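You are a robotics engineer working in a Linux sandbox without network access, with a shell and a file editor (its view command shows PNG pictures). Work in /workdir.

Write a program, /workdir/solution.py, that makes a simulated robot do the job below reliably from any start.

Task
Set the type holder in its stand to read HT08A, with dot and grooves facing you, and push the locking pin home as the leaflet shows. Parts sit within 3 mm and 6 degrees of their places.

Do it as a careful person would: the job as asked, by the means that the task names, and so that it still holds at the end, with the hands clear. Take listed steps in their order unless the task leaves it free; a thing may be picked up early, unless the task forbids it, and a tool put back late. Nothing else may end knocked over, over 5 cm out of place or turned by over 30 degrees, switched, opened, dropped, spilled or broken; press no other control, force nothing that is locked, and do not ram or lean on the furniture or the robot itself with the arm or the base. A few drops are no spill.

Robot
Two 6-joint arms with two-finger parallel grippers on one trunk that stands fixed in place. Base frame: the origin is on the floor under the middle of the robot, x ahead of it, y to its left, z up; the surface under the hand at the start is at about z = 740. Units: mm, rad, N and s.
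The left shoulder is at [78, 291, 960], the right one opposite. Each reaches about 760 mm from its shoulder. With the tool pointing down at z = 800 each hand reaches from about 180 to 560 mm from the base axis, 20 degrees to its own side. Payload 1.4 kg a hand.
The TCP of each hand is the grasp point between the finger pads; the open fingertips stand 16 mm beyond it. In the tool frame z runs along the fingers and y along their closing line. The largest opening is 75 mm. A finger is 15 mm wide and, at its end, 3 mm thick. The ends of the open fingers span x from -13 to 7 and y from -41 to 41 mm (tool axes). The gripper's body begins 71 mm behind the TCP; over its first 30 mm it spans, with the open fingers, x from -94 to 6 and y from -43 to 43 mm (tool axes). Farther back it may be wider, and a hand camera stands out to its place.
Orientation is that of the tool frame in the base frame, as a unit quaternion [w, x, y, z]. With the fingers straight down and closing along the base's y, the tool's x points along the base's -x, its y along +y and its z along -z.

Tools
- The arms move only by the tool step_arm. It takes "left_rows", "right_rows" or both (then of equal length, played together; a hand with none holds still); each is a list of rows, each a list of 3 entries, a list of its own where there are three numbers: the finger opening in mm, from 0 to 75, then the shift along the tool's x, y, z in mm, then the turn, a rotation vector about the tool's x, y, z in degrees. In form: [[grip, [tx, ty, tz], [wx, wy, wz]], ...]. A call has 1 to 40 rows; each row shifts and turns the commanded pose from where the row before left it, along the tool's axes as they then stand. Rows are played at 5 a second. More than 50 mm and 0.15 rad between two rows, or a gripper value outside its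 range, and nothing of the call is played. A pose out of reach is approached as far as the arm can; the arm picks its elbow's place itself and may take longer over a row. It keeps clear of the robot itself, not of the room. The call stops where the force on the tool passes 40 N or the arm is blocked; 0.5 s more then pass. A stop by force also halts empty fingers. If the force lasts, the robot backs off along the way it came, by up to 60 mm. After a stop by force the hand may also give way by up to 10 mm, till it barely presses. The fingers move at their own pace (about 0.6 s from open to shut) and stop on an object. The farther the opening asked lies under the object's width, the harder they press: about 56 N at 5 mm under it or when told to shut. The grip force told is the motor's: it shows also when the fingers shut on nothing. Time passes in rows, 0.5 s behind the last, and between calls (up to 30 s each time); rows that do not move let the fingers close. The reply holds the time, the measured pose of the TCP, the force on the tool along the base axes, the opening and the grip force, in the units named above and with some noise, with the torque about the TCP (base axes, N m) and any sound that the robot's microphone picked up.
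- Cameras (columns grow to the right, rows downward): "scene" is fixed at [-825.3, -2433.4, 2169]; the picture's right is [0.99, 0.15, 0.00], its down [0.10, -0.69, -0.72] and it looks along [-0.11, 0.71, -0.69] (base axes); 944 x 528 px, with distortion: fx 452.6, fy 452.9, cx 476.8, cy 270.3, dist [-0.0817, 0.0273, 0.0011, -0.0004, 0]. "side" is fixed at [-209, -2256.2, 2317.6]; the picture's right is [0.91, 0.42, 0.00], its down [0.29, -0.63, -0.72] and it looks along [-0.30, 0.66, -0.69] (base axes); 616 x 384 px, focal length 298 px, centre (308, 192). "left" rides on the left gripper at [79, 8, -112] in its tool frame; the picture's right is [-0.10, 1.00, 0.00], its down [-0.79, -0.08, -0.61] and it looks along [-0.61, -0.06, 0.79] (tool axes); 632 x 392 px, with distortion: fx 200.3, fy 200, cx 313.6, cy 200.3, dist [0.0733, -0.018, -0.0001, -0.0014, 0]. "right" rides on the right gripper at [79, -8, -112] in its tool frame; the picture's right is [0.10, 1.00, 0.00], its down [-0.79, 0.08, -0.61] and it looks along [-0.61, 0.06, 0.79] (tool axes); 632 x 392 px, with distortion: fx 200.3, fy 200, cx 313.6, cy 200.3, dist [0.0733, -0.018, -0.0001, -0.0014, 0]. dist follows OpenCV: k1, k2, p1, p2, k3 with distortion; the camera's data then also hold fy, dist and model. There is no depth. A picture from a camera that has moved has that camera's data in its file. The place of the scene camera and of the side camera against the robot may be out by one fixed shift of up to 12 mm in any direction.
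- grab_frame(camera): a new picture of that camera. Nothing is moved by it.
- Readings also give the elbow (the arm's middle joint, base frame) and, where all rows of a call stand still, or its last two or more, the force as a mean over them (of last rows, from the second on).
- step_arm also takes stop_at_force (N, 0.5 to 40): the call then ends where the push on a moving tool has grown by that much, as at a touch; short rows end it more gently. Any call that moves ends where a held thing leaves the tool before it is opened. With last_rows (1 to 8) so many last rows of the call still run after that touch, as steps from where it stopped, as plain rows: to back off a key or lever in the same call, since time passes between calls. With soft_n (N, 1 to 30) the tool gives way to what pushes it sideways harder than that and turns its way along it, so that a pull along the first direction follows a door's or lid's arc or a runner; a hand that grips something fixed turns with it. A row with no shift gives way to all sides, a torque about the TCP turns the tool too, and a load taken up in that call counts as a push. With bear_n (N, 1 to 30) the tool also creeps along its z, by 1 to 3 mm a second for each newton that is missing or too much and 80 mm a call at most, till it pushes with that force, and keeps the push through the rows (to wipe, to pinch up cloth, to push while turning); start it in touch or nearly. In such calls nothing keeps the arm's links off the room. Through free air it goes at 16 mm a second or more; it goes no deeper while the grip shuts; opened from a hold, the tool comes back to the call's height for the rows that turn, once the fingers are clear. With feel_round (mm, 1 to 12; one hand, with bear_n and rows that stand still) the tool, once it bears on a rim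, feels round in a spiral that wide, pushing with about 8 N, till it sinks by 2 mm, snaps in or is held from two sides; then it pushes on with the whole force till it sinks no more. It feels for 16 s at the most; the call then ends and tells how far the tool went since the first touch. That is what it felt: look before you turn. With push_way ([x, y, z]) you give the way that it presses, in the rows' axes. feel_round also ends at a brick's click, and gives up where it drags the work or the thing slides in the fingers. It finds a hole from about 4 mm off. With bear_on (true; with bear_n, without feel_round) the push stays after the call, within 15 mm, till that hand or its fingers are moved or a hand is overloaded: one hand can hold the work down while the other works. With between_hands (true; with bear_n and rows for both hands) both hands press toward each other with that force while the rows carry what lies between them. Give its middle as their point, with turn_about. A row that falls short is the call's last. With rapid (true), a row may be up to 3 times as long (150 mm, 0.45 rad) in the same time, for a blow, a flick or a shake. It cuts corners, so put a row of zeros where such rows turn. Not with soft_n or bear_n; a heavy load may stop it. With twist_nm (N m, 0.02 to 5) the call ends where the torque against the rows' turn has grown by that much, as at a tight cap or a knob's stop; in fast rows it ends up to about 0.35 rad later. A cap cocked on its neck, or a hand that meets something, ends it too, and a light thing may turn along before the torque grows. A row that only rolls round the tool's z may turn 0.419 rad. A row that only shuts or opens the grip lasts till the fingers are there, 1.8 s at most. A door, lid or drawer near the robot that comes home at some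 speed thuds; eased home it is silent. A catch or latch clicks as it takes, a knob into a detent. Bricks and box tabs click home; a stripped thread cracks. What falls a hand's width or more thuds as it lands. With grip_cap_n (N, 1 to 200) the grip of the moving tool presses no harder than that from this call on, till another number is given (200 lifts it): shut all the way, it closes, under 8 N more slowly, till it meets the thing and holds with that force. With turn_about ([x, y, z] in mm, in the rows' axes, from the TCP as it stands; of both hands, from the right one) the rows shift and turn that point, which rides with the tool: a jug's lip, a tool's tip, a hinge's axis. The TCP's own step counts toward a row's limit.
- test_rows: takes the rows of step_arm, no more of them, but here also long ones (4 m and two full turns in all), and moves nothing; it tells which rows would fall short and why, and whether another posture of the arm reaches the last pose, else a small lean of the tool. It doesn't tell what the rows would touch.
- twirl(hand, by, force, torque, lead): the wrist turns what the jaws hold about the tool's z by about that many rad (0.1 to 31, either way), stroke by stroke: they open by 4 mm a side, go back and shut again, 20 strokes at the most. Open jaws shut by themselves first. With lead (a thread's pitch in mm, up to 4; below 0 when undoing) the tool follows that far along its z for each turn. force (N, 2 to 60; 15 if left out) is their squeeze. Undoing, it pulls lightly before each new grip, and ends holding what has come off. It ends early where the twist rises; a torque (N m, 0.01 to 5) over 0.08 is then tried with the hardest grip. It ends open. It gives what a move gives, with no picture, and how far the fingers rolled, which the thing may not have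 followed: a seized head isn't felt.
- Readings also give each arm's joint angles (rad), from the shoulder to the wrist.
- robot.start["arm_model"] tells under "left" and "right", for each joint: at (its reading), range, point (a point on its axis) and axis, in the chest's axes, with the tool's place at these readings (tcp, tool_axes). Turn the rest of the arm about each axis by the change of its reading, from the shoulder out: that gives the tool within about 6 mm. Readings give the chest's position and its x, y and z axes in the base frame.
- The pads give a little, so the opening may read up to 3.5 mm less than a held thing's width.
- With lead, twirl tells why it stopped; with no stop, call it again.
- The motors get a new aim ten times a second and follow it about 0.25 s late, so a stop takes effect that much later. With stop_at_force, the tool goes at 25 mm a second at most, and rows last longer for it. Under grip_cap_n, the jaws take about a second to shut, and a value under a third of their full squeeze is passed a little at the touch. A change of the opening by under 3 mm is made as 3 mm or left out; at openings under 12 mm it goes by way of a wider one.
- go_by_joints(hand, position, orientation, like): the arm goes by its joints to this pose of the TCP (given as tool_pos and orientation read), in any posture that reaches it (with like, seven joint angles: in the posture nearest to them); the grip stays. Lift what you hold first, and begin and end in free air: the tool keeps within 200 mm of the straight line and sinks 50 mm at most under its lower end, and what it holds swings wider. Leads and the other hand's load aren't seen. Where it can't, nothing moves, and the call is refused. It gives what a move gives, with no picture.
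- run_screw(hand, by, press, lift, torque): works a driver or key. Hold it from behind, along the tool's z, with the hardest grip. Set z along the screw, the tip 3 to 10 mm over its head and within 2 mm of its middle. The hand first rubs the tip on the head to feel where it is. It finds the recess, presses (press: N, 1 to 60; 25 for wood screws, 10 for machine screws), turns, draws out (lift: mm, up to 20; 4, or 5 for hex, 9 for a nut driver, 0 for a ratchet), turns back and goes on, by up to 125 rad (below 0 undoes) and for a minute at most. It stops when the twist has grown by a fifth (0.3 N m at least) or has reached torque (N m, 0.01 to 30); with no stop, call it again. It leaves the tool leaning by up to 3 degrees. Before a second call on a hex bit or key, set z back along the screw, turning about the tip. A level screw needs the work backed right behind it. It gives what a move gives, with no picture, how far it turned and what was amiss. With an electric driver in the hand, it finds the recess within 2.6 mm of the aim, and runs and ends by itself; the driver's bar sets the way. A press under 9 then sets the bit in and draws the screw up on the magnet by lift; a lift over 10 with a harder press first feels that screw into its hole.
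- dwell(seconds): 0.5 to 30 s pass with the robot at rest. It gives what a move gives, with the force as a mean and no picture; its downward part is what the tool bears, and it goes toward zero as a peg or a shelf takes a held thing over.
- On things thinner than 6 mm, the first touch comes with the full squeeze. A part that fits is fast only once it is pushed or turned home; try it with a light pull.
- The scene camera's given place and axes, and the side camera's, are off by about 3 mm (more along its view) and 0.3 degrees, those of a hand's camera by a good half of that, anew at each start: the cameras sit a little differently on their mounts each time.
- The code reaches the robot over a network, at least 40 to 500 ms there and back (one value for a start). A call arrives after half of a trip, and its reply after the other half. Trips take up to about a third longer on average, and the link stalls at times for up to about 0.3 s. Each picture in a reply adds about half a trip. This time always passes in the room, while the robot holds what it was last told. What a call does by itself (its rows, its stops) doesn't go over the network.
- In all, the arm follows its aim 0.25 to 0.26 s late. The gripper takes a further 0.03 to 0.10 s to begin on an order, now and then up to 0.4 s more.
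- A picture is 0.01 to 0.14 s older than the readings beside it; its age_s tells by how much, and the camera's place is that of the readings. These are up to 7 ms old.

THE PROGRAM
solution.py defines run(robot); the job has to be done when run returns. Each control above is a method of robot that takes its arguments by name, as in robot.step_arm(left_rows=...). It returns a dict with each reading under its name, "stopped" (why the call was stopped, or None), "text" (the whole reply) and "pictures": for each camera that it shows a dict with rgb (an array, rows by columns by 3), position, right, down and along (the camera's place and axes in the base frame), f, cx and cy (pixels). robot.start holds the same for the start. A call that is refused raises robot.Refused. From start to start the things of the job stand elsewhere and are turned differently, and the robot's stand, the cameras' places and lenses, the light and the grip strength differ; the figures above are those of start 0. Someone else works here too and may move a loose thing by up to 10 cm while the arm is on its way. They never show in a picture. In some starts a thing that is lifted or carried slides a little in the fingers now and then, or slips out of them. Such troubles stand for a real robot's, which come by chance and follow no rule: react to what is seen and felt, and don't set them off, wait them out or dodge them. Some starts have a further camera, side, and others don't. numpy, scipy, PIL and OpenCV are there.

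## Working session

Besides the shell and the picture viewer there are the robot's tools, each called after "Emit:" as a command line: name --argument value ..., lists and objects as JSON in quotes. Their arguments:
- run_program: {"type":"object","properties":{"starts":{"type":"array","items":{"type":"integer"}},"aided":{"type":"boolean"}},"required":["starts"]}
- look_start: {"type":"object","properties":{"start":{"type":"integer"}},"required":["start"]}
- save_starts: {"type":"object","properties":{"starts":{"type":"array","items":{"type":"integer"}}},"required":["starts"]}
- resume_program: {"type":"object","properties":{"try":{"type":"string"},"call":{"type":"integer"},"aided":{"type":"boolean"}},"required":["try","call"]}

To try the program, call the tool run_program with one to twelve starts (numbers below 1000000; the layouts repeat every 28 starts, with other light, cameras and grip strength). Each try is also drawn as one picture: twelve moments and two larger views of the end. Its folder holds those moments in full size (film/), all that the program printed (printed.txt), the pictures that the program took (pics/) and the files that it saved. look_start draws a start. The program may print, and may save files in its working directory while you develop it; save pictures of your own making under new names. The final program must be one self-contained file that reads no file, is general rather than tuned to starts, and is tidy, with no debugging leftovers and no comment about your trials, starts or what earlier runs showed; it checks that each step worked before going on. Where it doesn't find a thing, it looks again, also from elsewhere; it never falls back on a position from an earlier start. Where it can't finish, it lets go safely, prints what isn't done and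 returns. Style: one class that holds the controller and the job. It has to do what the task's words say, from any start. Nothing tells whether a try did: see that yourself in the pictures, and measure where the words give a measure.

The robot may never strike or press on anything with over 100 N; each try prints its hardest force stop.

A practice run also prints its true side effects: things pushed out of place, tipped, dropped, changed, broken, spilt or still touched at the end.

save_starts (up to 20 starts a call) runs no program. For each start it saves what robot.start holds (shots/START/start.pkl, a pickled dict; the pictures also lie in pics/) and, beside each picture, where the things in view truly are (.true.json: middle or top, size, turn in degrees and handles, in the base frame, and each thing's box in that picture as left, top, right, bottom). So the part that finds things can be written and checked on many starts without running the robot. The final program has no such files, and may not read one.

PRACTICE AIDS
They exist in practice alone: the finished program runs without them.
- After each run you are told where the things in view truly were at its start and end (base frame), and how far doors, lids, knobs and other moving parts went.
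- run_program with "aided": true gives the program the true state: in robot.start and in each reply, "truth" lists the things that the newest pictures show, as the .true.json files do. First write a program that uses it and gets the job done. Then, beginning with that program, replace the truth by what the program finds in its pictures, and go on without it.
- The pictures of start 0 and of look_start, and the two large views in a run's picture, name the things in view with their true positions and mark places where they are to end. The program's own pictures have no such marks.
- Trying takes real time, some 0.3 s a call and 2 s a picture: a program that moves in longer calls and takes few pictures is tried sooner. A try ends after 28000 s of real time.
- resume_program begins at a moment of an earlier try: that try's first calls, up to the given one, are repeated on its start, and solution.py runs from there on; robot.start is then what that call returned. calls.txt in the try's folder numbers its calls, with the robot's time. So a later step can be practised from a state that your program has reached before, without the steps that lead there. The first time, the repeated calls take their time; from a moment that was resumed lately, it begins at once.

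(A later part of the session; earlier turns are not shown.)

```bash
cd /workdir && sed -n 560,1010p solution.py
```

```text
def box_edges(low, high, skip=(), dark=False, gap=2.5):
    """The edges of a box but those of the faces (axis, 0 for low or 1 for high) in skip."""
    corners, edges = np.array([low, high], float), []
    for k in range(3):
        i, j = (k + 1) % 3, (k + 2) % 3
        for a, b in ((0, 0), (0, 1), (1, 0), (1, 1)):
            if (i, a) not in skip and (j, b) not in skip:
                ends = corners.copy()
                ends[:, i], ends[:, j] = corners[a, i], corners[b, j]
                first, second = np.eye(3)[i] * (2 * a - 1), np.eye(3)[j] * (2 * b - 1)
                edges.append(edge(*ends, first, second, -dark * unit(first + second), gap))
    return np.vstack(edges)


def ring(centre, normal, radius, rim=False, dark=False):
    u = unit(np.cross(normal, [0.3, 0.5, 0.8]))
    angles = np.linspace(0, 2 * np.pi, int((3 + 3 * rim) * radius), endpoint=False)
    spokes = np.outer(np.cos(angles), u) + np.outer(np.sin(angles), np.cross(normal, u))
    return np.array([[centre + radius * d, np.cross(normal, d), normal, d if rim else normal,
                      -dark * unit(d + rim * normal)] for d in spokes])


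def make_shape(edges, boxes, rods=(), hiding=None):
    """boxes enclose the thing; the first `hiding` of them also hide what is behind them.

    A rod has two ends, a radius, and 1 if it is darker than its surroundings or -1 if lighter."""
    lines = [edge(a, b, EZ, -EZ, gap=5) for a, b, radius, _ in rods if radius < 3]
    return Record(edges=np.vstack(edges), sketch=np.vstack([np.vstack(edges)[::3], *lines]), rods=rods,
                  boxes=np.array(boxes, float), hiding=np.array(boxes[:hiding], float),
                  radius=norm(np.abs(boxes).max(axis=(0, 1))),
                  skin=np.vstack([box_skin(*box, 7.0) for box in boxes]))


def sighting(shape, pose, name=None):
    """A thing at a pose. It is sure once its name and the way it faces are known."""
    return Record(shape=shape, pose=pose, name=name, sure=False, inspected=False, lifted=False,
                  tally=0, evidence=0, agreement=0)


def block_shape(length, depth, height):
    box = (-length / 2, -depth / 2, 0), (length / 2, depth / 2, height)
    return make_shape([box_edges(*box, [(2, 0)], gap=4)], [box])


def holder_shape():
    head = (-HEAD_HALF - [0, 0, 13.5], HEAD_HALF - [0, 0, 13.5])
    edges = [box_edges(*head, gap=3.5), ring([0, -13.5, -11], -EY, 5), ring(PIN_HOLE, EX, 4)]
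    for slot in range(-2, 3):
        for out in (EX, EY, -EX, -EY):
            middle, half = slot * SLOT_PITCH * EX + SLOT_HALF * out, SLOT_HALF * np.cross(EZ, out)
            edges.append(edge(middle - half, middle + half, EZ, EZ, -out, 3.5))
    return make_shape(edges, [head, ((-9, -9, -HOLDER_HEIGHT), (9, 9, -27))],
                      [((0, 0, -62), (0, 0, -29), SHANK_RADIUS, 0)], hiding=1)


def stand_shape():
    plate, body = ((-61.5, -36.5, 0), (61.5, 36.5, PLATE)), ((-34, -21.5, PLATE), (34, 21.5, SEAT))
    rails = [((-34, y, SEAT), (34, y + 7.5, RAILS)) for y in (-21.5, 14)]
    edges = [box_edges(*plate, [(2, 0)], gap=5), box_edges(*body, [(2, 1)], gap=4),
             ring(SEAT * EZ, EZ, 9.55, dark=True), ring([0, -21.5, 35.3], -EY, 5)]
    edges += [box_edges(*rail, [(2, 0)], gap=5) for rail in rails]
    for side in (-1, 1):
        edges += [edge([34 * side, -14, SEAT], [34 * side, 14, SEAT], side * EX, EZ, gap=4),
                  ring([50 * side, 0, PLATE + 1], EZ, 5.5)]
    bolts = [((x - 6, -6, PLATE), (x + 6, 6, PLATE + 5)) for x in (-50, 50)]
    return make_shape(edges, [plate, body, *rails, *bolts], hiding=4)


def pin_shape():
    head = ((0, -7, -7), (PIN_HEAD, 7, 7))
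    return make_shape([ring(0 * EX, -EX, 7, rim=True, dark=True), ring(PIN_HEAD * EX, EX, 7, rim=True, dark=True)],
                      [((0, -5, -5), (PIN_HEAD, 5, 5)), head, ((-PIN_SHAFT, -2.5, -2.5), (0, 2.5, 2.5))],
                      [((-84, 0, 0), (-1, 0, 0), 1.9, -1), ((0, 0, 0), (PIN_HEAD, 0, 0), 7.0, 1)], hiding=1)


TYPE = make_shape([box_edges(-TYPE_HALF, TYPE_HALF, dark=True)], [(-TYPE_HALF, TYPE_HALF)])
HOLDER, STAND, PIN = holder_shape(), stand_shape(), pin_shape()
TYPE_BLOCK, HOLDER_BLOCK = block_shape(176, 84, 16), block_shape(68, 68, 38)


def behind(P, eye, boxes):
    """Which points a box hides from the eye."""
    way = eye - P
    way = np.where(np.abs(way) < 1e-6, 1e-6, way)
    a, b = (boxes[:, None, 0] + 0.3 - P) / way, (boxes[:, None, 1] - 0.3 - P) / way
    enter, leave = np.minimum(a, b).max(axis=2), np.maximum(a, b).min(axis=2)
    return np.any((leave > np.maximum(enter, 0)) & (enter < 1), axis=0)


def hidden(view, P, things):
    covered = np.zeros(P.shape[:-1], bool)
    for thing in things:
        back = inv(thing.pose)
        covered.ravel()[behind(apply(back, P.reshape(-1, 3)), apply(back, view.pose[:3, 3]), thing.shape.hiding)] = True
    return covered


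def in_sight(view, P, others):
    return (lookup(view.clear, project(view, P)) > 0) & ~hidden(view, P, others)


def facing(edges, eye):
    """Which edge samples show to the eye(s); those of a dark thing only on its outline."""
    toward = unit(eye[..., None, :] - edges[:, 0])
    first, second = np.sum(toward * edges[:, 2], axis=-1), np.sum(toward * edges[:, 3], axis=-1)
    outline_only = edges[:, 4].any(axis=1) & np.any(edges[:, 2] != edges[:, 3], axis=1)
    return np.where(outline_only, first * second < 0, np.maximum(first, second) > 0.12)


def outline(shape, pose, view, others=()):
    """Points, directions and darker sides of the edges that a view shows, in the base frame."""
    eye = apply(inv(pose), view.pose[:3, 3])
    edges = [shape.edges[facing(shape.edges, eye)]]
    for a, b, radius, dark in shape.rods:
        axis = edge(a, b, EZ, EZ, gap=3.0 if dark < 1 else 1.3)
        across = eye - a - axis[0, 1] * ((eye - a) @ axis[0, 1])
        near = min(radius / norm(across), 1)
        for side in (-1, 1):
            out = near * unit(across) + side * np.sqrt(1 - near ** 2) * np.cross(axis[0, 1], unit(across))
            edges.append(axis + np.outer((radius, 0, 0, 0, -dark), out))
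    edges = np.vstack(edges)
    edges = edges[~behind(edges[:, 0], eye, shape.hiding)]
    P = apply(pose, edges[:, 0])
    seen = in_sight(view, P, others)
    return P[seen], edges[seen, 1] @ pose[:3, :3].T, edges[seen, 4] @ pose[:3, :3].T


def silhouette(view, things, grow=0):
    mask = np.zeros_like(view.clear)
    for thing in things:
        for box in thing.shape.boxes:
            fill_hull(mask, project(view, apply(thing.pose, box_skin(*box, 30.0))))
    return dilate(mask, 2 * grow + 1)


# ---------------------------------------------------------------- fitting shapes to pictures

DARK_SIDE = np.array([(0.6, 0.6, 0.6), (0.6, 0.6, -1.2)])  # a dark thing has less light or, if it shines, less yellow


def add_edges(view):
    """The picture's grain, and its edge directions as doubled angles, sharp and blurred."""
    view.smooth = blur(view.rgb, 0.6)
    view.grain = 3 + 3 * np.median(norm(view.smooth[:170:2, 2::2] - view.smooth[:170:2, 1:-1:2]))
    dv, du = np.gradient(view.smooth, axis=(0, 1))
    uu, vv, uv = (np.sum(a * b, axis=2) for a, b in ((du, du), (dv, dv), (du, dv)))
    power = uu + vv
    field = np.dstack([vv - uu, -2 * uv]) / (np.maximum(power, 2 * blur(power, 1.5)) + view.grain ** 2)[..., None]
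    field = (field * view.clear[..., None]).astype(np.float32)
    view.fields = [field, blur(field, 1.5)]


def fit_for(shape, views):
    """The views to fit a shape in. For the pin they show blue over red: brass dark, steel light and no shadows."""
    if shape is not PIN:
        return views
    for view in views:
        if view.tinted is None:
            smooth = blur(view.rgb, 0.7) + 5
            view.tinted = Record(lens=view.lens, clear=view.clear,
                                 rgb=np.dstack([150 * np.minimum(smooth[..., 2] / smooth[..., 0], 1.3)] * 3))
            add_edges(view.tinted)
        view.tinted.pose = view.pose
    return [view.tinted for view in views]


def doubled(along):
    along = unit(along)
    return np.stack([along[..., 0] ** 2 - along[..., 1] ** 2, 2 * along[..., 0] * along[..., 1]], axis=-1)


def outlines(things, view, others=()):
    parts = [outline(detailed(t), t.pose, view, [o for o in (*things, *others) if o is not t]) for t in things]
    return [np.vstack(column) for column in zip(*parts)]


def best_offset(things, views, offsets, others=()):
    """The offset that lays the things' edges best on those of the pictures."""
    total = np.zeros(len(offsets))
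    for view in views:
        P, directions, _ = outlines(things, view, others)
        if len(P):
            along = doubled(project(view, P + 0.5 * directions) - project(view, P))
            total += np.sum(sample(view.fields[0], project(view, P + offsets[:, None])) * along, axis=(1, 2))
    return offsets[np.argmax(total * (1 - 0.15 * (norm(offsets) / norm(offsets).max()) ** 2))]


def across_view(view, point, reach, step=0.7):
    """Offsets of a point at right angles to the line of sight."""
    sight = unit(point - view.pose[:3, 3])
    u = unit(np.cross(sight, view.pose[:3, 0]))
    steps = np.arange(-round(reach / step), round(reach / step) + 1) * step
    return lattice(steps, steps) @ np.array([u, np.cross(sight, u)])


def find_edges(view, P, directions, darker, reach):
    """For each sample: the picture's normal, the way along it to the edge, the edge's weight."""
    uv = project(view, P)
    along = unit(project(view, P + 0.5 * directions) - uv)
    normal = along[:, ::-1] * [-1, 1]
    steps = np.arange(-reach - 1, reach + 1.01, 0.5)
    across = uv[:, None] + normal[:, None] * steps[:, None]
    profile = sum(sample(view.smooth, across + k * along[:, None], cv2.INTER_CUBIC) for k in (-0.7, 0.7)) / 2
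    slope = profile[:, 2:] - profile[:, :-2]
    sense = np.sign(np.sum((project(view, P + darker) - uv) * normal, axis=1))[:, None]
    darkening = np.max(-sense[..., None] * slope @ DARK_SIDE.T, axis=2, initial=0)
    strength = np.where(darker.any(axis=1)[:, None], darkening, norm(slope))
    inner, steps = strength[:, 1:-1], steps[2:-2]
    peaks = (inner >= strength[:, :-2]) & (inner > strength[:, 2:])
    merit = peaks * inner / (inner + 2 * view.grain) * np.exp(-(steps / reach) ** 2)
    best, rows = merit.argmax(axis=1), np.arange(len(P))
    peak = strength[rows, best + 1]
    offset = steps[best] + np.clip(0.5 * peak_offset(strength[rows, best], peak, strength[rows, best + 2]), -0.3, 0.3)
    return normal, offset, (merit.max(axis=1) > 0) * peak ** 2 / (peak ** 2 + view.grain ** 2)


def spread(move, degrees, axes=np.eye(4)):
    """The information matrix of a pose known within so many mm and degrees along some axes."""
    R = np.kron(np.eye(2), axes[:3, :3])
    return R @ np.diag(1 / np.r_[np.ones(3) * move, np.ones(3) * np.radians(degrees)] ** 2) @ R.T


LOOSE, RESTING = spread(10, 12), spread((10, 10, 0.5), (0.3, 0.3, 12))


def fit(things, views, prior=LOOSE, start=(0, 0, 0), reaches=(4, 3, 2, 2, 1.5, 1.5), others=(), wobble=0.5):
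    """The twist that lays things, moved as one, on the pictures' edges; the share and number of edge samples.

    wobble is the expected shift (pixels) of each picture as a whole."""
    x, agreement = np.r_[start, 0.0, 0.0, 0.0], 0.0
    for reach in reaches:
        H, g = prior, -prior @ x
        moved = twisted(things[0].pose, x)
        placed = [sighting(detailed(t), moved @ inv(things[0].pose) @ t.pose) for t in things]
        agreeing, total = 0.0, 10.0
        for view in views:
            P, directions, darker = outlines(placed, view, others)
            if len(P) < 6:
                continue
            normal, offset, weight = find_edges(view, P, directions, darker, reach)
            agreeing, total = agreeing + np.sum(weight * np.exp(-offset ** 2)), total + len(P)
            uv = project(view, P)
            slope = np.stack([np.sum((project(view, P + 0.5 * d) - uv) * normal, axis=1) * 2 for d in np.eye(3)], 1)
            J = np.c_[slope, np.cross(P - moved[:3, 3], slope), normal]
            weight = weight / (1 + (offset / (0.3 * reach)) ** 2) / 0.6 ** 2
            A, b = J.T @ (weight[:, None] * J), J.T @ (weight * offset)
            own = A[:6, 6:] @ np.linalg.inv(A[6:, 6:] + np.eye(2) / wobble ** 2)
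            H, g = H + A[:6, :6] - own @ A[6:, :6], g + b[:6] - own @ b[6:]
        x, agreement = x + np.linalg.solve(H, g), agreeing / total
    return x, agreement, total


def refit(thing, views, prior=LOOSE, offsets=None, others=(), **options):
    views = fit_for(thing.shape, views)
    start = (0, 0, 0) if offsets is None else best_offset([thing], views, offsets, others)
    x, thing.agreement, thing.samples = fit([thing], views, prior, start, others=others, **options)
    thing.pose = twisted(thing.pose, x)
    return thing


def anchor(view, things, others=()):
    """Corrects a view's place by things whose places are known; gives whether they showed well enough."""
    start = best_offset(things, [view], across_view(view, things[0].pose[:3, 3], 8), others)
    x, view.agreement, samples = fit(things, [view], spread(2, 0.4), start, (2, 2, 1.5, 1.5), others, wobble=0.01)
    if view.agreement < 0.25 or samples < 70:
        return False
    view.pose = things[0].pose @ inv(twisted(things[0].pose, x)) @ view.pose
    return True


# ---------------------------------------------------------------- what stands on the table

TALLEST = 835.0
LEAFLET_SLOPE = 1.8
CELL = 4.0
CORNER = np.array([140.0, -360.0, TABLE + 2])
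GRID = (145, 215, 21)
VOXELS = (CORNER + CELL * lattice(*map(np.arange, GRID))).astype(np.float32)
COLUMNS = VOXELS.reshape(GRID + (3,))[:, :, 0, :2]


def voxel_pixels(view):
    """The voxels that a view sees from near enough, and the number of the pixel of each."""
    if view.voxels is None:
        pose = view.pose.astype(np.float32)
        near = np.flatnonzero(norm(VOXELS - pose[:3, 3]) < 520)
        u, v = np.round(project(Record(lens=view.lens, pose=pose), VOXELS[near])).astype(np.int32).T
        inside = (u >= 0) & (u < view.lens.size[0]) & (v >= 0) & (v < view.lens.size[1])
        near, pixels = near[inside].astype(np.int32), (v * view.lens.size[0] + u)[inside]
        shown = view.clear.ravel()[pixels] > 0
        view.voxels = near[shown], pixels[shown]
    return view.voxels


def vote(views, known=(), screens=()):
    """For each kind of pixel, in how many views each voxel lies on it and isn't behind one of the screens."""
    votes = np.zeros((8, len(VOXELS)), np.uint8)
    for view in views:
        voxels, pixels = voxel_pixels(view)
        shown = silhouette(view, screens).ravel()[pixels] == 0
        shown[~shown] = ~hidden(view, VOXELS[voxels[~shown]], screens)
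        kinds = np.where(silhouette(view, known, 2) & (view.kinds != BARE), KNOWN, view.kinds)
        votes[kinds.ravel()[pixels[shown]], voxels[shown]] += 1
    return votes.reshape((8,) + GRID).astype(np.float32)


def at_voxels(volume, P, order=0):
    index = np.moveaxis((P - CORNER) / CELL, -1, 0)
    return ndimage.map_coordinates(volume, index, order=order, mode="nearest")


def hull(votes):
    """The share of the views that don't see through each voxel, and the table's extent."""
    seen = votes.sum(axis=0)
    through = votes[BARE] + votes[WOOD] * (VOXELS[:, 2].reshape(GRID) > TABLE + 18) + 0.3 * votes[KNOWN]
    solid = 1 - through / (seen - 0.7 * votes[KNOWN] + 1e-3)
    bare = erode((votes[BARE][..., 0] > 0.5 * seen[..., 0]) | (votes[WOOD][..., 4] > 0.5 * seen[..., 4]), 3)
    labels = ndimage.label(bare)[0]
    bare = np.pad(labels == np.bincount(labels[labels > 0], minlength=2).argmax(), 20)
    closed = ndimage.distance_transform_edt(ndimage.distance_transform_edt(~bare) < 14) > 12
    extent = ndimage.binary_fill_holes(closed)[20:-20, 20:-20]
    count = np.cumsum(extent, axis=1)
    return solid, extent | (count > 0) & (count < count[:, -1:]) & (COLUMNS[..., 0] < 400)  # the front rim is straight


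def inside_things(things, margin):
    inside = np.zeros(len(VOXELS), bool)
    for thing in things:
        near = np.flatnonzero(norm(VOXELS - thing.pose[:3, 3].astype(np.float32)) < thing.shape.radius + margin)
        inside[near] |= box_distance(apply(inv(thing.pose), VOXELS[near]), thing.shape.boxes) < margin
    return inside.reshape(GRID)


def map_room(views, things, stand):
    """What is in the way besides the known things: low clutter, the leaflets and the wall."""
    solid, extent = hull(vote(views, things))
    filled = (solid > 0.83) | inside_things(things, 0)
    layers = np.argmax(np.pad(np.cumsum(np.where(filled, 1, -1.5), axis=2), ((0, 0), (0, 0), (1, 0))), axis=2)
    x, y = COLUMNS[..., 0], COLUMNS[..., 1]
    free = extent & (layers < 3)
    wall = np.median(np.max(y * free, axis=1)[free.any(axis=1)])
    front = np.median(x[free.argmax(axis=0), 0][free.any(axis=0)])
    before_table = (np.cumsum(free, axis=0) == 0) & (x < front + 25)
    layers[before_table | (y > wall - 12) | inside_things(things, 6).any(axis=2)] = 0
    unseen_top, behind_stand = layers == GRID[2], x > stand.pose[0, 3] + 90
    leaflets = 3 + LEAFLET_SLOPE * np.cumsum(unseen_top & behind_stand, axis=0)
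    least = np.where(behind_stand & (y > stand.pose[1, 3] - 240), 0, GRID[2] + 3)
    layers = np.where(unseen_top, np.maximum(leaflets, least), layers)
    return clear_room(Record(layers=layers, wall=wall, front=front, table=erode(extent & ~before_table, 3) > 0), ())


def clear_room(room, things):
    """Takes out of the map what has turned out to be these things."""
    room.layers = ndimage.grey_opening(room.layers * ~inside_things(things, 8).any(axis=2), 2)
    distance = CELL * (ndimage.distance_transform_edt(np.arange(52) >= room.layers[..., None]) - 0.5)
    room.distance = distance.astype(np.float32)
    return room


def room_distance(room, P):
    """The table, being flat and at a known height, counts as 3 mm lower."""
    return np.minimum(at_voxels(room.distance, P, 1), np.minimum(P[..., 2] - TABLE + 3, room.wall - P[..., 1]))


# ---------------------------------------------------------------- searching for the parts

def edge_score(edges, poses, views, level, others=()):
    """How well the edges lie on those of the pictures at each pose."""
    poses, edges = poses.astype(np.float32), edges.astype(np.float32)
    total, count = np.zeros(len(poses)), np.zeros(len(poses))
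    for view in views:
        near = np.flatnonzero(np.all(np.abs(project(view, poses[:, :3, 3]) / view.lens.size - 0.5) < 0.6, axis=1)
                              & (norm(poses[:, :3, 3] - view.pose[:3, 3]) < 450))
        if len(near):
            seen = inv(view.pose).astype(np.float32) @ poses[near]
            uv = to_pixels(view.lens, apply(seen, edges[:, 0]))
            along = doubled(to_pixels(view.lens, apply(seen, edges[:, 0] + edges[:, 1])) - uv)
            shown = facing(edges, -np.einsum("nji,nj->ni", seen[:, :3, :3], seen[:, :3, 3])) * lookup(view.clear, uv)
            if others:
                shown *= ~hidden(view, apply(poses[near], edges[:, 0]), others)
            total[near] += np.sum(np.sum(sample(view.fields[level], uv) * along, axis=2) * shown, axis=1)
            count[near] += shown.sum(axis=1)
    return total / (count + 0.4 * len(edges))


def distinct(poses, scores, count, reach, gap):
    """The best poses that differ by gap at the points in reach."""
    order = np.argsort(-scores)[:200 * count]
    marks, kept = apply(poses[order], reach).reshape(len(order), -1), []
    open_ = np.ones(len(order), bool)
    while open_.any() and len(kept) < count:
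        kept.append(open_.argmax())
        open_ &= norm(marks - marks[kept[-1]]) > gap
    return poses[order[kept]]


def climb(edges, poses, views, rounds, turning=(1, 1, 1), tries=40, others=()):
    """Shakes each pose towards a better score, by (mm, degrees, blur level) a round."""
    random = np.random.default_rng(0)
    for move, degrees, level in rounds:
        x = random.normal(size=(len(poses), tries, 6)) * np.r_[[move] * 3, np.radians(degrees) * np.array(turning)]
        x[:, 0] = 0
        shaken = np.repeat(poses[:, None], tries, axis=1)
        shaken[..., :3, 3] += x[..., :3]
        shaken[..., :3, :3] = (Rotation.from_rotvec(x[..., 3:].reshape(-1, 3)).as_matrix()
                               .reshape(x.shape[:2] + (3, 3)) @ shaken[..., :3, :3])
        scores = edge_score(edges, shaken.reshape(-1, 4, 4), views, level, others).reshape(-1, tries)
        poses = shaken[np.arange(len(poses)), scores.argmax(axis=1)]
    return poses, scores.max(axis=1)


def pointing(step, lowest=0, highest=90):
    """Frames whose x axes cover a band of the sphere, with their y axes level."""
    return np.concatenate([rz(np.linspace(0, 360, max(1, round(360 * np.cos(np.radians(up)) / step)), endpoint=False))
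                           @ ry(-up) for up in np.arange(lowest, highest + 1, step)])


def views_of(views, point, reach=450):
    return [view for view in views
            if norm(view.pose[:3, 3] - point) < reach and lookup(view.clear, project(view, point[None]))[0]]


def sunk(thing, others):
    """How deep a thing's pose puts it into the table or into other things."""
    P = apply(thing.pose, thing.shape.skin)
    return max([TABLE - P[:, 2].min()] + [-box_distance(apply(inv(o.pose), P), o.shape.boxes).min() for o in others])


def come_to_rest(thing, views, others):
    """Lays a part that is nearly flat on the table or on another thing exactly there; gives whether it is."""
    up = max(np.vstack([thing.pose[:3, :3].T, -thing.pose[:3, :3].T]), key=lambda axis: axis[2])
    pose = twisted(thing.pose, np.r_[0, 0, 0, np.cross(up, EZ)])
    lowest, steps = apply(pose, thing.shape.skin)[:, 2].min(), np.arange(7, -7, -0.25)
    plumb = np.r_[apply(pose, thing.shape.centre)[:2], lowest] + np.outer(steps, EZ)
    solid = plumb[:, 2] < TABLE
    for other in others:
        solid |= box_distance(apply(inv(other.pose), plumb), other.shape.boxes) < 0
    if up[2] < 0.96 or solid.argmax() == 0:
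        return False
    flat = sighting(detailed(thing), shift(z=steps[solid.argmax()]) @ pose)
    refit(flat, views_of(views, pose[:3, 3]), RESTING, others=others, reaches=(3, 2, 1.5, 1.5))
    if flat.agreement < thing.agreement - 0.1:
        return False
    thing.pose = flat.pose
    return True


def best_fit(shape, poses, views, prior=LOOSE, others=()):
    fits = [refit(sighting(shape, pose), views_of(views, pose[:3, 3]), prior, others=others,
```

```bash
cd /workdir && sed -n 1010,1455p solution.py
```

```text
    fits = [refit(sighting(shape, pose), views_of(views, pose[:3, 3]), prior, others=others,
                  reaches=(3, 2, 2, 1.5, 1.5)) for pose in poses]
    for thing in fits:
        thing.agreement -= 0.04 * max(sunk(thing, others) - 3.5, 0)
    return max(fits, key=lambda thing: (thing.agreement - 0.33) * np.sqrt(thing.samples), default=None)


def find_fixture(shape, views, solid, extent, turn, others=()):
    """Finds a thing that stands on the table, turned by up to so many degrees from facing the robot."""
    low, high = max(shape.boxes, key=lambda box: box[1, 2] * np.prod(box[1] - box[0]))
    inner = (low + high) / 2 + (high - low) * lattice((-0.35, 0, 0.35), (-0.3, 0.3), (-0.2, 0.25))
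    places = shift(*COLUMNS[extent].T, TABLE) @ rz(-90)
    places = places[np.sum(at_voxels(solid * ~inside_things(others, 0), apply(places, inner)) < 0.6, axis=1) < 2]
    if not len(places):
        return None
    poses = (places[:, None] @ rz(np.arange(-turn, turn + 1, 5))).reshape(-1, 4, 4)
    poses = distinct(poses, edge_score(shape.edges[::6], poses, views, 1), 8, np.zeros((1, 3)), 10)
    poses, scores = climb(shape.edges[::2], poses, views, [(1.5, 2, 1), (1, 1, 0), (0.5, 0.5, 0)], (0, 0, 1))
    return best_fit(shape, poses[np.argsort(-scores)[:3]], views, spread(3, (0.2, 0.2, 5)), others)


def line_field(views, where):
    """For each voxel a matrix T, such that d T d tells how well the views show an edge along d."""
    field, count = np.zeros((len(VOXELS), 3, 3), np.float32), np.full(len(VOXELS), 1, np.float32)
    for view in views:
        voxels = voxel_pixels(view)[0]
        voxels = voxels[where.ravel()[voxels]]
        uv = project(view, VOXELS[voxels])
        J = np.stack([project(view, VOXELS[voxels] + d) - uv for d in np.eye(3)], axis=2)
        J /= norm(J.reshape(-1, 6))[:, None, None] / np.sqrt(2) + 1e-6
        c, s = sample(view.fields[1], uv).T
        field[voxels] += np.swapaxes(J, 1, 2) @ np.moveaxis([[c, s], [s, -c]], 2, 0) @ J
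        count[voxels] += 1
    return field.reshape(-1, 9) / count[:, None]


def voxel_steps(P):
    return np.round(P / CELL).astype(int) @ [GRID[1] * GRID[2], GRID[2], 1]


def red_dot(pose, views, others):
    """Evidence that the holder's dot is where this pose has it; below 0 if it is seen not to be."""
    dot, evidence = apply(pose, lattice((-2, 2), [-13.5], (-13, -9))), 0.0
    for view in views:
        toward = view.pose[:3, 3] - dot[0]
        weight = np.clip(-2 * unit(toward) @ pose[:3, 1] - 0.3, 0, 1) * in_sight(view, dot, others).all()
        warm = sample(view.hue[..., 0], project(view, np.vstack([dot, dot + 14 * pose[:3, 0], dot - 14 * pose[:3, 0]])))
        evidence += weight * (norm(toward) < 450) * np.clip(4 * (warm[:4].mean() - np.median(warm[4:])) - 0.8, -0.5, 1)
    return evidence


def turn_to_dot(holder, views, others):
    poses = [holder.pose, holder.pose @ rz(180)]
    evidence = [red_dot(pose, views, others) for pose in poses]
    holder.pose, holder.sure = poses[np.argmax(evidence)], abs(evidence[0] - evidence[1]) > 0.45
    return holder


def find_holder(views, solid, extent, others):
    solid = np.clip((solid - 0.5) / 0.3, 0, 1) * ~inside_things(others, 1) * extent[..., None]
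    core = ndimage.uniform_filter(solid, 5)
    field = line_field(views, ndimage.maximum_filter(core, 9) > 0.5)
    core = core.ravel()
    centres = np.flatnonzero((core > 0.55) & (VOXELS[:, 2] > TABLE + 11) & (VOXELS[:, 2] < TABLE + 68))
    rolls, rails = rx(np.arange(0, 90, 15)), lattice(np.linspace(-40, 40, 7), (-13.5, 13.5), (-13.5, 13.5))
    poses, merits = [np.zeros((0, 4, 4))], []
    for axis in pointing(7):
        d = axis[:3, 0]
        full = centres[(np.abs(VOXELS[centres, 2] - TABLE - 45) < 41 - 40 * d[2]) | (d[2] > 0.9)]
        along = voxel_steps(np.outer((-34, -17, 17, 34), d))
        full = full[core.take(full[:, None] + along, mode="clip").min(axis=1) > 0.5]
        lines = field @ np.outer(d, d).ravel().astype(np.float32)
        merit = lines.take(full[:, None, None] + voxel_steps(apply(axis @ rolls, rails)), mode="clip").mean(axis=2)
        order = np.argsort(-merit.max(axis=1))
        best = order[np.unique(np.round(VOXELS[full[order], :2] / 24) @ [100, 1], return_index=True)[1]]
        poses.append(shift(*VOXELS[full[best]].T) @ axis @ rolls[merit[best].argmax(axis=1)])
        merits += list(merit[best].max(axis=1))
    if not merits:
        return []
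    poses, merits = np.concatenate(poses), np.array(merits)
    cells = np.round(poses[:, :2, 3] / 60) @ [100, 1]
    poses = np.concatenate([distinct(poses[cells == cell], merits[cells == cell], 4, np.outer((-40, 40), EX), 16)
                            for cell in np.unique(cells) if merits[cells == cell].max() > 0.45 * merits.max()])
    prism = box_edges(-HEAD_HALF, HEAD_HALF, gap=13)
    poses, scores = climb(prism, poses, views, [(2, 4, 1), (1.5, 3, 1), (1, 2, 1), (1, 2, 0), (0.6, 1, 0)])
    poses = distinct(poses, scores, 20, np.outer((-40, 40), EX), 6)
    poses = (poses[:, None] @ rx(np.arange(0, 360, 90)) @ shift(z=13.5)).reshape(-1, 4, 4)
    poses = poses[apply(poses, HOLDER.skin)[..., 2].min(axis=1) > TABLE - 9]
    poses = poses[np.argsort(-edge_score(HOLDER.edges, poses, views, 0))[:8]]
    poses, scores = climb(HOLDER.edges[::2], poses, views, [(1.5, 1.5, 0), (0.7, 0.7, 0)])
    holder = best_fit(HOLDER, poses[np.argsort(-scores)[:5]], views, others=others)
    holder.name = "holder"
    return [turn_to_dot(holder, views, others)]


def find_pin(views, votes, extent, others):
    brass = ndimage.gaussian_filter(votes[BRASS] / (votes.sum(axis=0) + 1), 0.7) * extent[..., None]
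    brass[inside_things(others, 2)] = 0
    found = []
    for _ in range(3):
        if brass.max() < 0.12:
            break
        head = VOXELS[brass.argmax()]
        brass[(norm(VOXELS - head) < 25).reshape(GRID)] = 0
        poses = shift(*head) @ pointing(3, -90, 90) @ shift(-PIN_HEAD / 2)
        rod = edge((-84, 0, 0), (-1, 0, 0), EZ, -EZ, gap=5)
        poses = poses[apply(poses, rod[:1, 0])[:, 0, 2] > TABLE - 4]
        poses = distinct(poses, edge_score(rod, poses, views, 1), 3, rod[:1, 0], 12)
        poses, _ = climb(rod, poses, views, [(1.5, 1.5, 1), (1, 1, 1)])
        for bore in (other.pose @ shift(*PIN_HOLE) for other in others if other.shape is HOLDER):
            out, *aside = apply(inv(bore), head)
            if 0 < out < PIN_SHAFT and norm(aside) < 10:
                poses = np.concatenate([poses, bore @ shift(np.maximum(out - PIN_HEAD / 2 + np.array([-4, 0, 4]), 0))])
        pin = best_fit(PIN, poses, views, others=others)
        if abs(pin.pose[2, 0]) > 0.95:  # standing: it is to be gripped from the robot's side
            pin.pose = pin.pose @ rx(np.degrees(np.arctan2(pin.pose[0, 1], -pin.pose[0, 2])))
        pin.name, pin.sure = "pin", True
        found.append(pin)
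    return sorted(found, key=lambda thing: thing.agreement)[-1:]


# ---------------------------------------------------------------- reading the types

WORD = "HT08A"
READABLE = 18
PEN = 1.05  # half the width of a stroke


def oval(y, wide, high):
    angles = np.linspace(0, 2 * np.pi, 17)
    return list(zip(wide * np.cos(angles), y + high * np.sin(angles)))


STROKES = {"H": [[(-3.2, -4.4), (-3.2, 4.4)], [(3.2, -4.4), (3.2, 4.4)], [(-3.2, 0), (3.2, 0)]],
           "T": [[(-3.5, 4.3), (3.5, 4.3)], [(0, 4.3), (0, -4.4)]],
           "0": [oval(0, 2.8, 4.4)],
           "8": [oval(2.3, 2.2, 2.1), oval(-2.1, 2.6, 2.3)],
           "A": [[(-4.1, -4.3), (0, 4.5), (4.1, -4.3)], [(-2.7, -1.5), (2.7, -1.5)]],
           "V": [[(-3.7, 4.5), (0, -4.4), (3.7, 4.5)]],
           "M": [[(-3.8, -4.4), (-3.8, 4.4), (0, -0.5), (3.8, 4.4), (3.8, -4.4)]],
           "X": [[(-3.9, -4.4), (3.9, 4.4)], [(-3.9, 4.4), (3.9, -4.4)]]}
LETTERS = "".join(STROKES)
TYPE_TURNS = (rx((0, 180))[:, None] @ rz((0, 90, 180, 270))).reshape(-1, 4, 4)
LETTER_FACES = (shift(z=21.5), shift(0, -7, 8) @ rx(90))
FACE = lattice(*[np.arange(-12, 12) + 0.5] * 2, [0]).reshape(24, 24, 3) * 0.8


def segments(letter):
    return [(np.r_[a, 0], np.r_[b, 0]) for stroke in STROKES[letter] for a, b in zip(stroke, stroke[1:])]


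def ink_distance(letter, P):
    return cKDTree(np.vstack([spaced(a, b, 0.3) for a, b in segments(letter)])).query(P)[0] - PEN


def letter_edges(letter):
    """The outlines of a type's letters, on its top and its front."""
    edges = []
    for a, b in segments(letter):
        count = round(norm(b - a) / 1.2) or 1
        for out in np.outer((-1, 1), np.cross(EZ, unit(b - a))):
            edges += [[a + (b - a) * (k + 0.5) / count + PEN * out, unit(b - a), EZ, EZ, out] for k in range(count)]
    edges = np.array(edges)
    edges = edges[ink_distance(letter, edges[:, 0] + 0.3 * edges[:, 4]) > 0.25]
    return np.vstack([edges @ face[:3, :3].T + np.outer(np.eye(5)[0], face[:3, 3]) for face in LETTER_FACES])


def face_patterns():
    """The spectra of the letters and of what lies beyond each side of their face."""
    patterns = [np.clip(0.5 - ink_distance(letter, FACE) / 0.8, 0, 1) for letter in LETTERS]
    patterns += [np.clip(0.5 + (side * FACE[..., k] - 7) / 0.8, 0, 1) for k in (0, 1) for side in (-1, 1)]
    return np.fft.rfft2(np.pad(patterns, ((0, 0), (8, 8), (8, 8)), mode="edge"))


PATTERNS = face_patterns()
LETTERED = {letter: make_shape([TYPE.edges, letter_edges(letter)], TYPE.boxes) for letter in LETTERS}


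def detailed(thing):
    """A thing's shape with all the edges that are known of it."""
    return LETTERED[thing.name] if thing.shape is TYPE and thing.sure else thing.shape


def read_face(view, face, others):
    """Evidence for each letter on a face, against its being blank."""
    corners = apply(face, lattice((-5, 5), (-5, 5), [0.5]))
    if unit(view.pose[:3, 3] - face[:3, 3]) @ face[:3, 2] < 0.25 or not in_sight(view, corners, others).all():
        return np.zeros(len(LETTERS))
    uv = project(view, apply(face, FACE))
    J = np.stack([uv[13, 12] - uv[12, 12], uv[12, 13] - uv[12, 12]], axis=1)
    waves = np.stack(np.meshgrid(np.fft.fftfreq(40), np.fft.rfftfreq(40), indexing="ij"), axis=-1)
    fading = np.exp(-0.5 * (2 * np.pi * 0.75 * norm(waves @ np.linalg.inv(J))) ** 2)
    patterns = np.fft.irfft2(PATTERNS * fading)[:, 12:28, 12:28].reshape(len(PATTERNS), -1)
    nudges = lattice(*[np.arange(-3, 4) * 0.4] * 2)
    seen = sample(view.grey, uv[4:20, 4:20].reshape(-1, 2) + nudges[:, None], cv2.INTER_CUBIC)
    plain = np.linalg.qr(np.c_[patterns[len(LETTERS):].T, np.ones(256)])[0]
    letters, seen = (A - A @ plain @ plain.T for A in (patterns[:len(LETTERS)], seen))
    overlap, power = seen @ letters.T, np.sum(letters ** 2, axis=1)
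    contrast = np.maximum(overlap / power, 0.3)
    total = np.sum(seen ** 2, axis=1, keepdims=True) + 256 * 0.02 ** 2
    left = 1 - (2 * contrast * overlap - contrast ** 2 * power) / total
    details = min(256 * abs(np.linalg.det(J)), 200) / 15
    return np.max(-details * np.log(left) - 0.6 * norm(nudges)[:, None] ** 2, axis=0)


def read_view(view, pose, others):
    """Evidence for each way round of a type at a pose, and each letter."""
    return np.array([sum(read_face(view, pose @ turn @ face, others) for face in LETTER_FACES) for turn in TYPE_TURNS])


def read_type(thing, evidence, others):
    """Adds evidence to what is known of a type, and turns its pose so that its letters are on top and in front."""
    tally = thing.tally + evidence + np.zeros((len(TYPE_TURNS), len(LETTERS)))
    taken = [other.name for other in others if other.sure]
    scores = tally - [8 * (letter in taken) for letter in LETTERS]
    turn, letter = np.unravel_index(scores.argmax(), scores.shape)
    thing.pose, thing.name, thing.evidence = thing.pose @ TYPE_TURNS[turn], LETTERS[letter], scores.max()
    thing.tally = tally[angle_between((TYPE_TURNS[turn] @ TYPE_TURNS)[:, None], TYPE_TURNS).argmin(axis=1)]
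    thing.sure = thing.evidence > max(READABLE, np.sort(scores.ravel())[-2] + 9)


def as_shown(thing, view, others):
    """A thing as one picture shows it, which may be a little out of place."""
    return refit(sighting(thing.shape, thing.pose), [view], spread(2, 0.5), across_view(view, thing.pose[:3, 3], 4),
                 others, reaches=(2, 1.5, 1.5), wobble=0.01)


def type_poses(seed, black, views, others):
    """Likely poses of a type that covers the seed: standing, lying or leaning."""
    steps = np.arange(-3, 4) * 2.5
    spots, along = seed[:2] + lattice(steps, steps), shift(z=np.arange(-16, 17, 4))
    families = [(shift(*spots.T, TABLE + 21.5 + floor), range(0, 90, 15), 2) for floor in (0, PLATE)]
    lying = shift(*spots[::2].T, TABLE + 7)[:, None, None] @ pointing(10, 0, 0)[:18, None]
    tilted = shift(*(seed + lattice(*[steps[1:-1]] * 3)[::2]).T)[:, None, None] @ pointing(15)[:, None]
    families += [(lying @ ry(90) @ along, [0], 3), (tilted @ ry(90) @ along, range(0, 90, 30), 4)]
    shell = np.array([(15 * np.cos(a), 15 * np.sin(a), z) for z in (-12, 0, 12) for a in np.arange(6) + 0.5])
    likely, others = [], [other for other in others if norm(other.pose[:3, 3] - seed) < other.shape.radius + 30]
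    for poses, rolls, count in families:
        poses = poses.reshape(-1, 4, 4)
        line = apply(poses, np.outer(np.linspace(-17, 17, 5), EZ))
        fill = at_voxels(black, line, 1).mean(axis=1) - (line[..., 2].min(axis=1) < TABLE + 2)
        poses, fill = poses[np.argsort(-fill)[:1500]], np.sort(fill)[::-1][:1500]
        fill -= 0.4 * at_voxels(black, apply(poses, shell), 1).mean(axis=1)
        poses = distinct(poses, fill, 150 // len(rolls), np.outer((-20, 20), EZ), 3)
        poses = (poses[:, None] @ rz(rolls)).reshape(-1, 4, 4)
        scores = edge_score(TYPE.edges[::4], poses, views, 1, others)
        likely.append(distinct(poses, scores, count, TYPE.skin[::12], 14))
    rounds = [(1.2, 4, 1), (1, 3, 0), (0.6, 2, 0)]
    poses, scores = climb(TYPE.edges[::3], np.concatenate(likely), views, rounds, tries=25, others=others)
    return distinct(poses, scores, 3, np.outer((-20, 20), EZ), 4)


def find_types(views, votes, region, others, tries=26):
    """Everything in the region that may be a type, best first."""
    black = votes[BLACK] / (votes.sum(axis=0) + 0.5) * region * ~inside_things(others, 1)
    peaks, found = ndimage.gaussian_filter(black, 1), []
    for _ in range(tries):
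        if peaks.max() < 0.35:
            break
        seed = VOXELS[peaks.argmax()]
        peaks[(norm(VOXELS - seed) < 12).reshape(GRID)] = 0
        near, known = views_of(views, seed), [*others, *(thing for thing in found if thing.evidence > READABLE)]
        fits = [refit(sighting(TYPE, pose), near, others=known, reaches=(3, 2, 1.5, 1.5))
                for pose in type_poses(seed, ndimage.gaussian_filter(black, 0.6), near, known)]
        for thing in fits:
            read_type(thing, sum(read_view(view, thing.pose, known) for view in near), known)
        found.append(max(fits, key=merit))
        peaks[inside_things(found[-1:], 6)] = 0
        black[inside_things(found[-1:], 2)] *= found[-1].evidence < READABLE
    found.sort(key=merit, reverse=True)
    solid = [other for other in others if other.shape in (TYPE, HOLDER, STAND)]
    return [thing for i, thing in enumerate(found)
            if all(overlap(thing, other) < (0.5 if other.shape is HOLDER else 0.15) for other in found[:i] + solid)]


def merit(thing):
    return thing.evidence + 100 * thing.agreement


def overlap(thing, other):
    inner = lattice((-4, 4), (-4, 4), (-18, -9, 0, 9, 18))
    return np.mean(box_distance(apply(inv(other.pose) @ thing.pose, inner), other.shape.boxes) < 0)


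# ---------------------------------------------------------------- ways to hold and seat the parts

PAD = 10.0  # from the TCP to the middle of a fingertip's pad
ENDWISE = 40.0  # a grip that is wider holds a type by its ends
CORNERWISE = 19.0  # the width of a type that is held by two opposite edges
SKEW = np.array([40.0, 18.0, 5.0])  # degrees: how far a grasp may be turned, leant and pitched
JAMMING = 22.0  # degrees: turned by much more, a standing type or the pin's head jams between the fingers
REGRASP = 5.0  # the cost of setting a part down to grip it anew
PIN_ROLLS = (rx((-20, 0, 20))[:, None] @ rz((0, 180))).reshape(-1, 4, 4)
CORNER_TURNS = (TYPE_TURNS[:, None] @ rz((33, 45, 57))).reshape(-1, 4, 4)
ALL_ROUND, FROM_ABOVE = range(-180, 180, 10), range(110, 251, 10)
HAND_CORNERS, CORNER_ROOM = (values[ConvexHull(hand_points(26)[0]).vertices] for values in hand_points(26))
PAD_POINTS = np.array([(x, 0, z) for z in range(14, -14, -2) for x in range(6, -34, -2)
                       if x > np.interp(-z, -FINGER[:, 0], FINGER[:, 1])], float)


def slides(across, along):
    """The ways in which a part may shift and turn between the fingers."""
    x, z, pitch = lattice(across, along, range(-33, 34, 3)).T
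    return shift(x, 0, z + PAD) @ ry(pitch) @ shift(z=-PAD)


def grasps_on(box, turns, across, along, pitches, weight, centre):
    """Tool poses that pinch a box along the y axis of each turn, and what each costs for a weak hold."""
    x, z, pitch = lattice(across, along, pitches).T
    tools = (shift(*box.mean(axis=0)) @ turns[:, None] @ shift(x, 0, z) @ ry(pitch) @ shift(z=-PAD)).reshape(-1, 4, 4)
    touching = box_distance(apply(tools, PAD_POINTS), box[None]) < 0
    enough = touching.sum(axis=1) > 1.15 * min(np.min(box[1] - box[0]), 14)
    tools, touching = tools[enough], touching[enough]
    share = touching / touching.sum(axis=1, keepdims=True)
    middle = share @ PAD_POINTS
    patch = np.sum(share * norm(PAD_POINTS - middle[:, None]), axis=1)
    lever = norm((apply(inv(tools), [centre])[:, 0] - middle)[:, ::2])
    return tools, (10 + 0.15 * weight * lever) / patch + 0.1 * np.abs(middle[:, 0] + 2)


def equip(shape, size, weight, centre, sink, holds, rests):
    """Adds to a shape its grasps and its poses of rest on a table, with their costs.

    sink is how far the fingers go beyond a grasp to be sure of its depth."""
    shape.size, shape.weight, shape.centre, shape.sink = np.array(size), weight, np.array(centre, float), sink
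    shape.reach = norm(shape.skin - centre).max()
    shape.grasps, shape.costs = map(np.concatenate, zip(*[grasps_on(*hold, weight, centre) for hold in holds]))
    shape.rests = [(shift(z=-apply(turn, shape.skin)[:, 2].min()) @ turn @ shift(*-shape.centre * [1, 1, 0]), cost)
                   for turn, cost in rests]


def span(shape, grasps):
    """The width of a part between the fingers."""
    by_shaft = (shape is PIN) & (grasps[..., 0, 3] + PAD * grasps[..., 0, 2] < -8)
    closing = np.abs(grasps[..., :3, 1])
    by_edges = (shape is TYPE) & (closing.max(axis=-1) < np.cos(np.radians(JAMMING)))
    return np.select([by_shaft, by_edges], [5.0, CORNERWISE], shape.size[closing.argmax(axis=-1)])


equip(TYPE, 2 * TYPE_HALF, 0.6, (0, 0, 0), 1.0,
      [(TYPE.boxes[0], rz((0, 90, 180, 270)), (-3, 0, 3), (-18, -10, 0, 6, 11, 15, 18), ALL_ROUND),
       (TYPE.boxes[0], rx((-90, 90)), (-2, 2), (-2, 2), ALL_ROUND),
       (TYPE.boxes[0], CORNER_TURNS, (0, 3), (6, 13), (165, 180, 195))],
      [(rx(0), 0), (rx(90), 2), (rx(-90), 2), (ry(90), 2), (ry(-90), 2)])
equip(HOLDER, 2 * HEAD_HALF, 4.6, (0, 0, -21), 1.0,
      [(HOLDER.boxes[0], rz((0, 180)), (-30, -15, 0, 15, 30), (-5, 0, 4), ALL_ROUND),
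       (HOLDER.boxes[0], rx((-90, 90)), (-36, -28, -20, 20, 28, 36), (-6, 0, 6), ALL_ROUND)],
      [(rx(0), 0.5), (ry(90), 1), (ry(-90), 1)])
equip(PIN, (18, 14, 14), 0.4, (-12, 0, 0), 3.5,
      [(PIN.boxes[1], PIN_ROLLS, (-3, 0, 3), (0, 2, 4), FROM_ABOVE),
       (PIN.boxes[1] + [(0, 0, 0), (0, 0, 3)], rz((-90, 90)), (-3, 0, 3), (5, 6.5), FROM_ABOVE),
       (np.array([(-90, -2.5, -2.5), (-4, 2.5, 2.5)]), PIN_ROLLS, range(-30, 31, 15), (3.5, 5), FROM_ABOVE)],
      [(ry(-2.9), 0)])
TYPE.slides = slides(range(-20, 21, 2), range(-20, 31, 2))
HOLDER.slides = slides(range(-48, 49, 3), range(-30, 34, 3))
PIN.slides = slides([0], (-3, 0, 3))
TYPE.costs += 3.0 * (span(TYPE, TYPE.grasps) > ENDWISE) + 9.0 * (span(TYPE, TYPE.grasps) == CORNERWISE)
PIN.costs += 6.0 * (span(PIN, PIN.grasps) != 14)
PIN.costs += norm(PIN.grasps[:, 0, :3] + [np.cos(0.45), 0, np.sin(0.45)])


# A seat is one way to set a part. hole: its mouth (z outward); foot: the end of the part that enters; low: the foot's
# point that leads; depth, least (mm): how far it goes in, and how far it has to be led; lean (degrees), bias and
# hover (mm): how it comes; press, keep, slide and push (N): the forces to land, to stay down, to rub and to finish.


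def holder_seats(stand):
    return [Record(hole=stand @ shift(z=SEAT), foot=shift(z=-HOLDER_HEIGHT), low=SHANK_RADIUS * way, depth=39.0,
                   least=39.0, lean=13.0, bias=4.0, hover=25.0, press=3.0, keep=2.0, slide=4.0, push=8.0, cost=0.0,
                   hands=HANDS) for way in (EX, -EY)]


def type_seats(holder, slot):
    return [Record(hole=holder @ shift((slot - 2) * SLOT_PITCH), foot=shift(z=-TYPE_HALF[2]),
                   low=np.array([7.0, back, 0]), depth=SLOT_DEPTH, least=8.0, lean=lean, bias=bias, hover=33.0,
                   press=2.5, keep=3.0, slide=4.2, push=4.0, cost=0.3 * (back < 0) + 2.0 * (lean < 20), hands=HANDS)
            for lean, bias in ((21.0, 5.8), (14.0, 4.2)) for back in (7, -7)]


def pin_seats(holder):
    return [Record(hole=holder @ shift(*PIN_HOLE) @ ry(90) @ rz(roll), foot=shift(-PIN_SHAFT) @ ry(90), low=0 * EX,
                   depth=90.0, least=87.5, lean=0.0, bias=0.0, hover=22.0, push=12.0, cost=0.0, hands=HANDS[1:])
            for roll in (0, -20, 20)]


def seat_pose(seat, height, aside=0.0, lean=0.0):
    """The part's pose with its foot so far out of the hole, moved and leaning towards its low point."""
    way = unit(seat.low)
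    return (seat.hole @ shift(*(seat.low + aside * way + height * EZ))
            @ frame(rotation(np.cross(EZ, way) * np.radians(lean))) @ shift(*-seat.low) @ inv(seat.foot))


def in_bore(tip, depth, within):
    """Whether a pin, with its tip at this pose in the mouth's frame, is so deep and passes so near the middle."""
    return tip[2, 3] < -depth and tip[2, 2] > 0.8 and norm(apply(tip, -tip[2, 3] * EZ)[:2]) < within


def way_up(tools):
    """The steepest way up that the part between open fingers doesn't bar."""
    return unit(EZ - tools[..., :3, 1] * tools[..., 2:3, 1])


def moved(M, by):
    return shift(*np.moveaxis(by, -1, 0)) @ M


def askew(tools, skews):
    """Tool poses turned, leant and pitched about their pads; closing fingers turn a loose part along."""
    pads = (shift(*np.moveaxis(tools[..., :3, 3] + PAD * tools[..., :3, 2], -1, 0))
            @ spin(2, np.arctan2(tools[..., 1, 1], tools[..., 0, 1])))
    return pads @ rz(skews[..., 0]) @ ry(skews[..., 1]) @ rx(skews[..., 2]) @ inv(pads) @ tools


def crowding(room, barred=np.inf):
    """The cost of having only so much room."""
    return np.where(room > 1, 6 / (1 + np.maximum(room, 1)), barred + 3 * (1 - room))


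def alike(poses, pose):
    return (norm(poses[:, :3, 3] - pose[:3, 3]) < 15) & (angle_between(poses, pose) < 25)


def cheapest_chain(start, efforts, prices, weak, finish):
    """The costs of the best way over one to three rests, and those rests.

    Costs are by hand and grasp: start to pick the part up, efforts to reach it at each rest, weak for the hold and
    finish to seat it. Without finish the way ends at its first rest."""
    onward, worth = finish, prices
    for _ in range(0 if finish is None else 3):
        worth = prices + REGRASP + np.min(efforts + (weak + onward), axis=(1, 2))
        onward = np.minimum(finish, np.min(efforts + worth[:, None, None], axis=0))
    chain = [np.argmin(np.min(start + efforts, axis=(1, 2)) + worth)]
    while finish is not None and len(chain) < 3:
        side, k = np.unravel_index(np.argmin(efforts[chain[-1]] + weak + onward), finish.shape)
        if finish[side, k] <= onward[side, k]:
            break
        chain.append(np.argmin(efforts[:, side, k] + worth))
    return start + efforts[chain[0]] + worth[chain[0]], chain


def title(name):
    return f"type {name}" if len(name) == 1 else name


# ---------------------------------------------------------------- the robot and its job
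```

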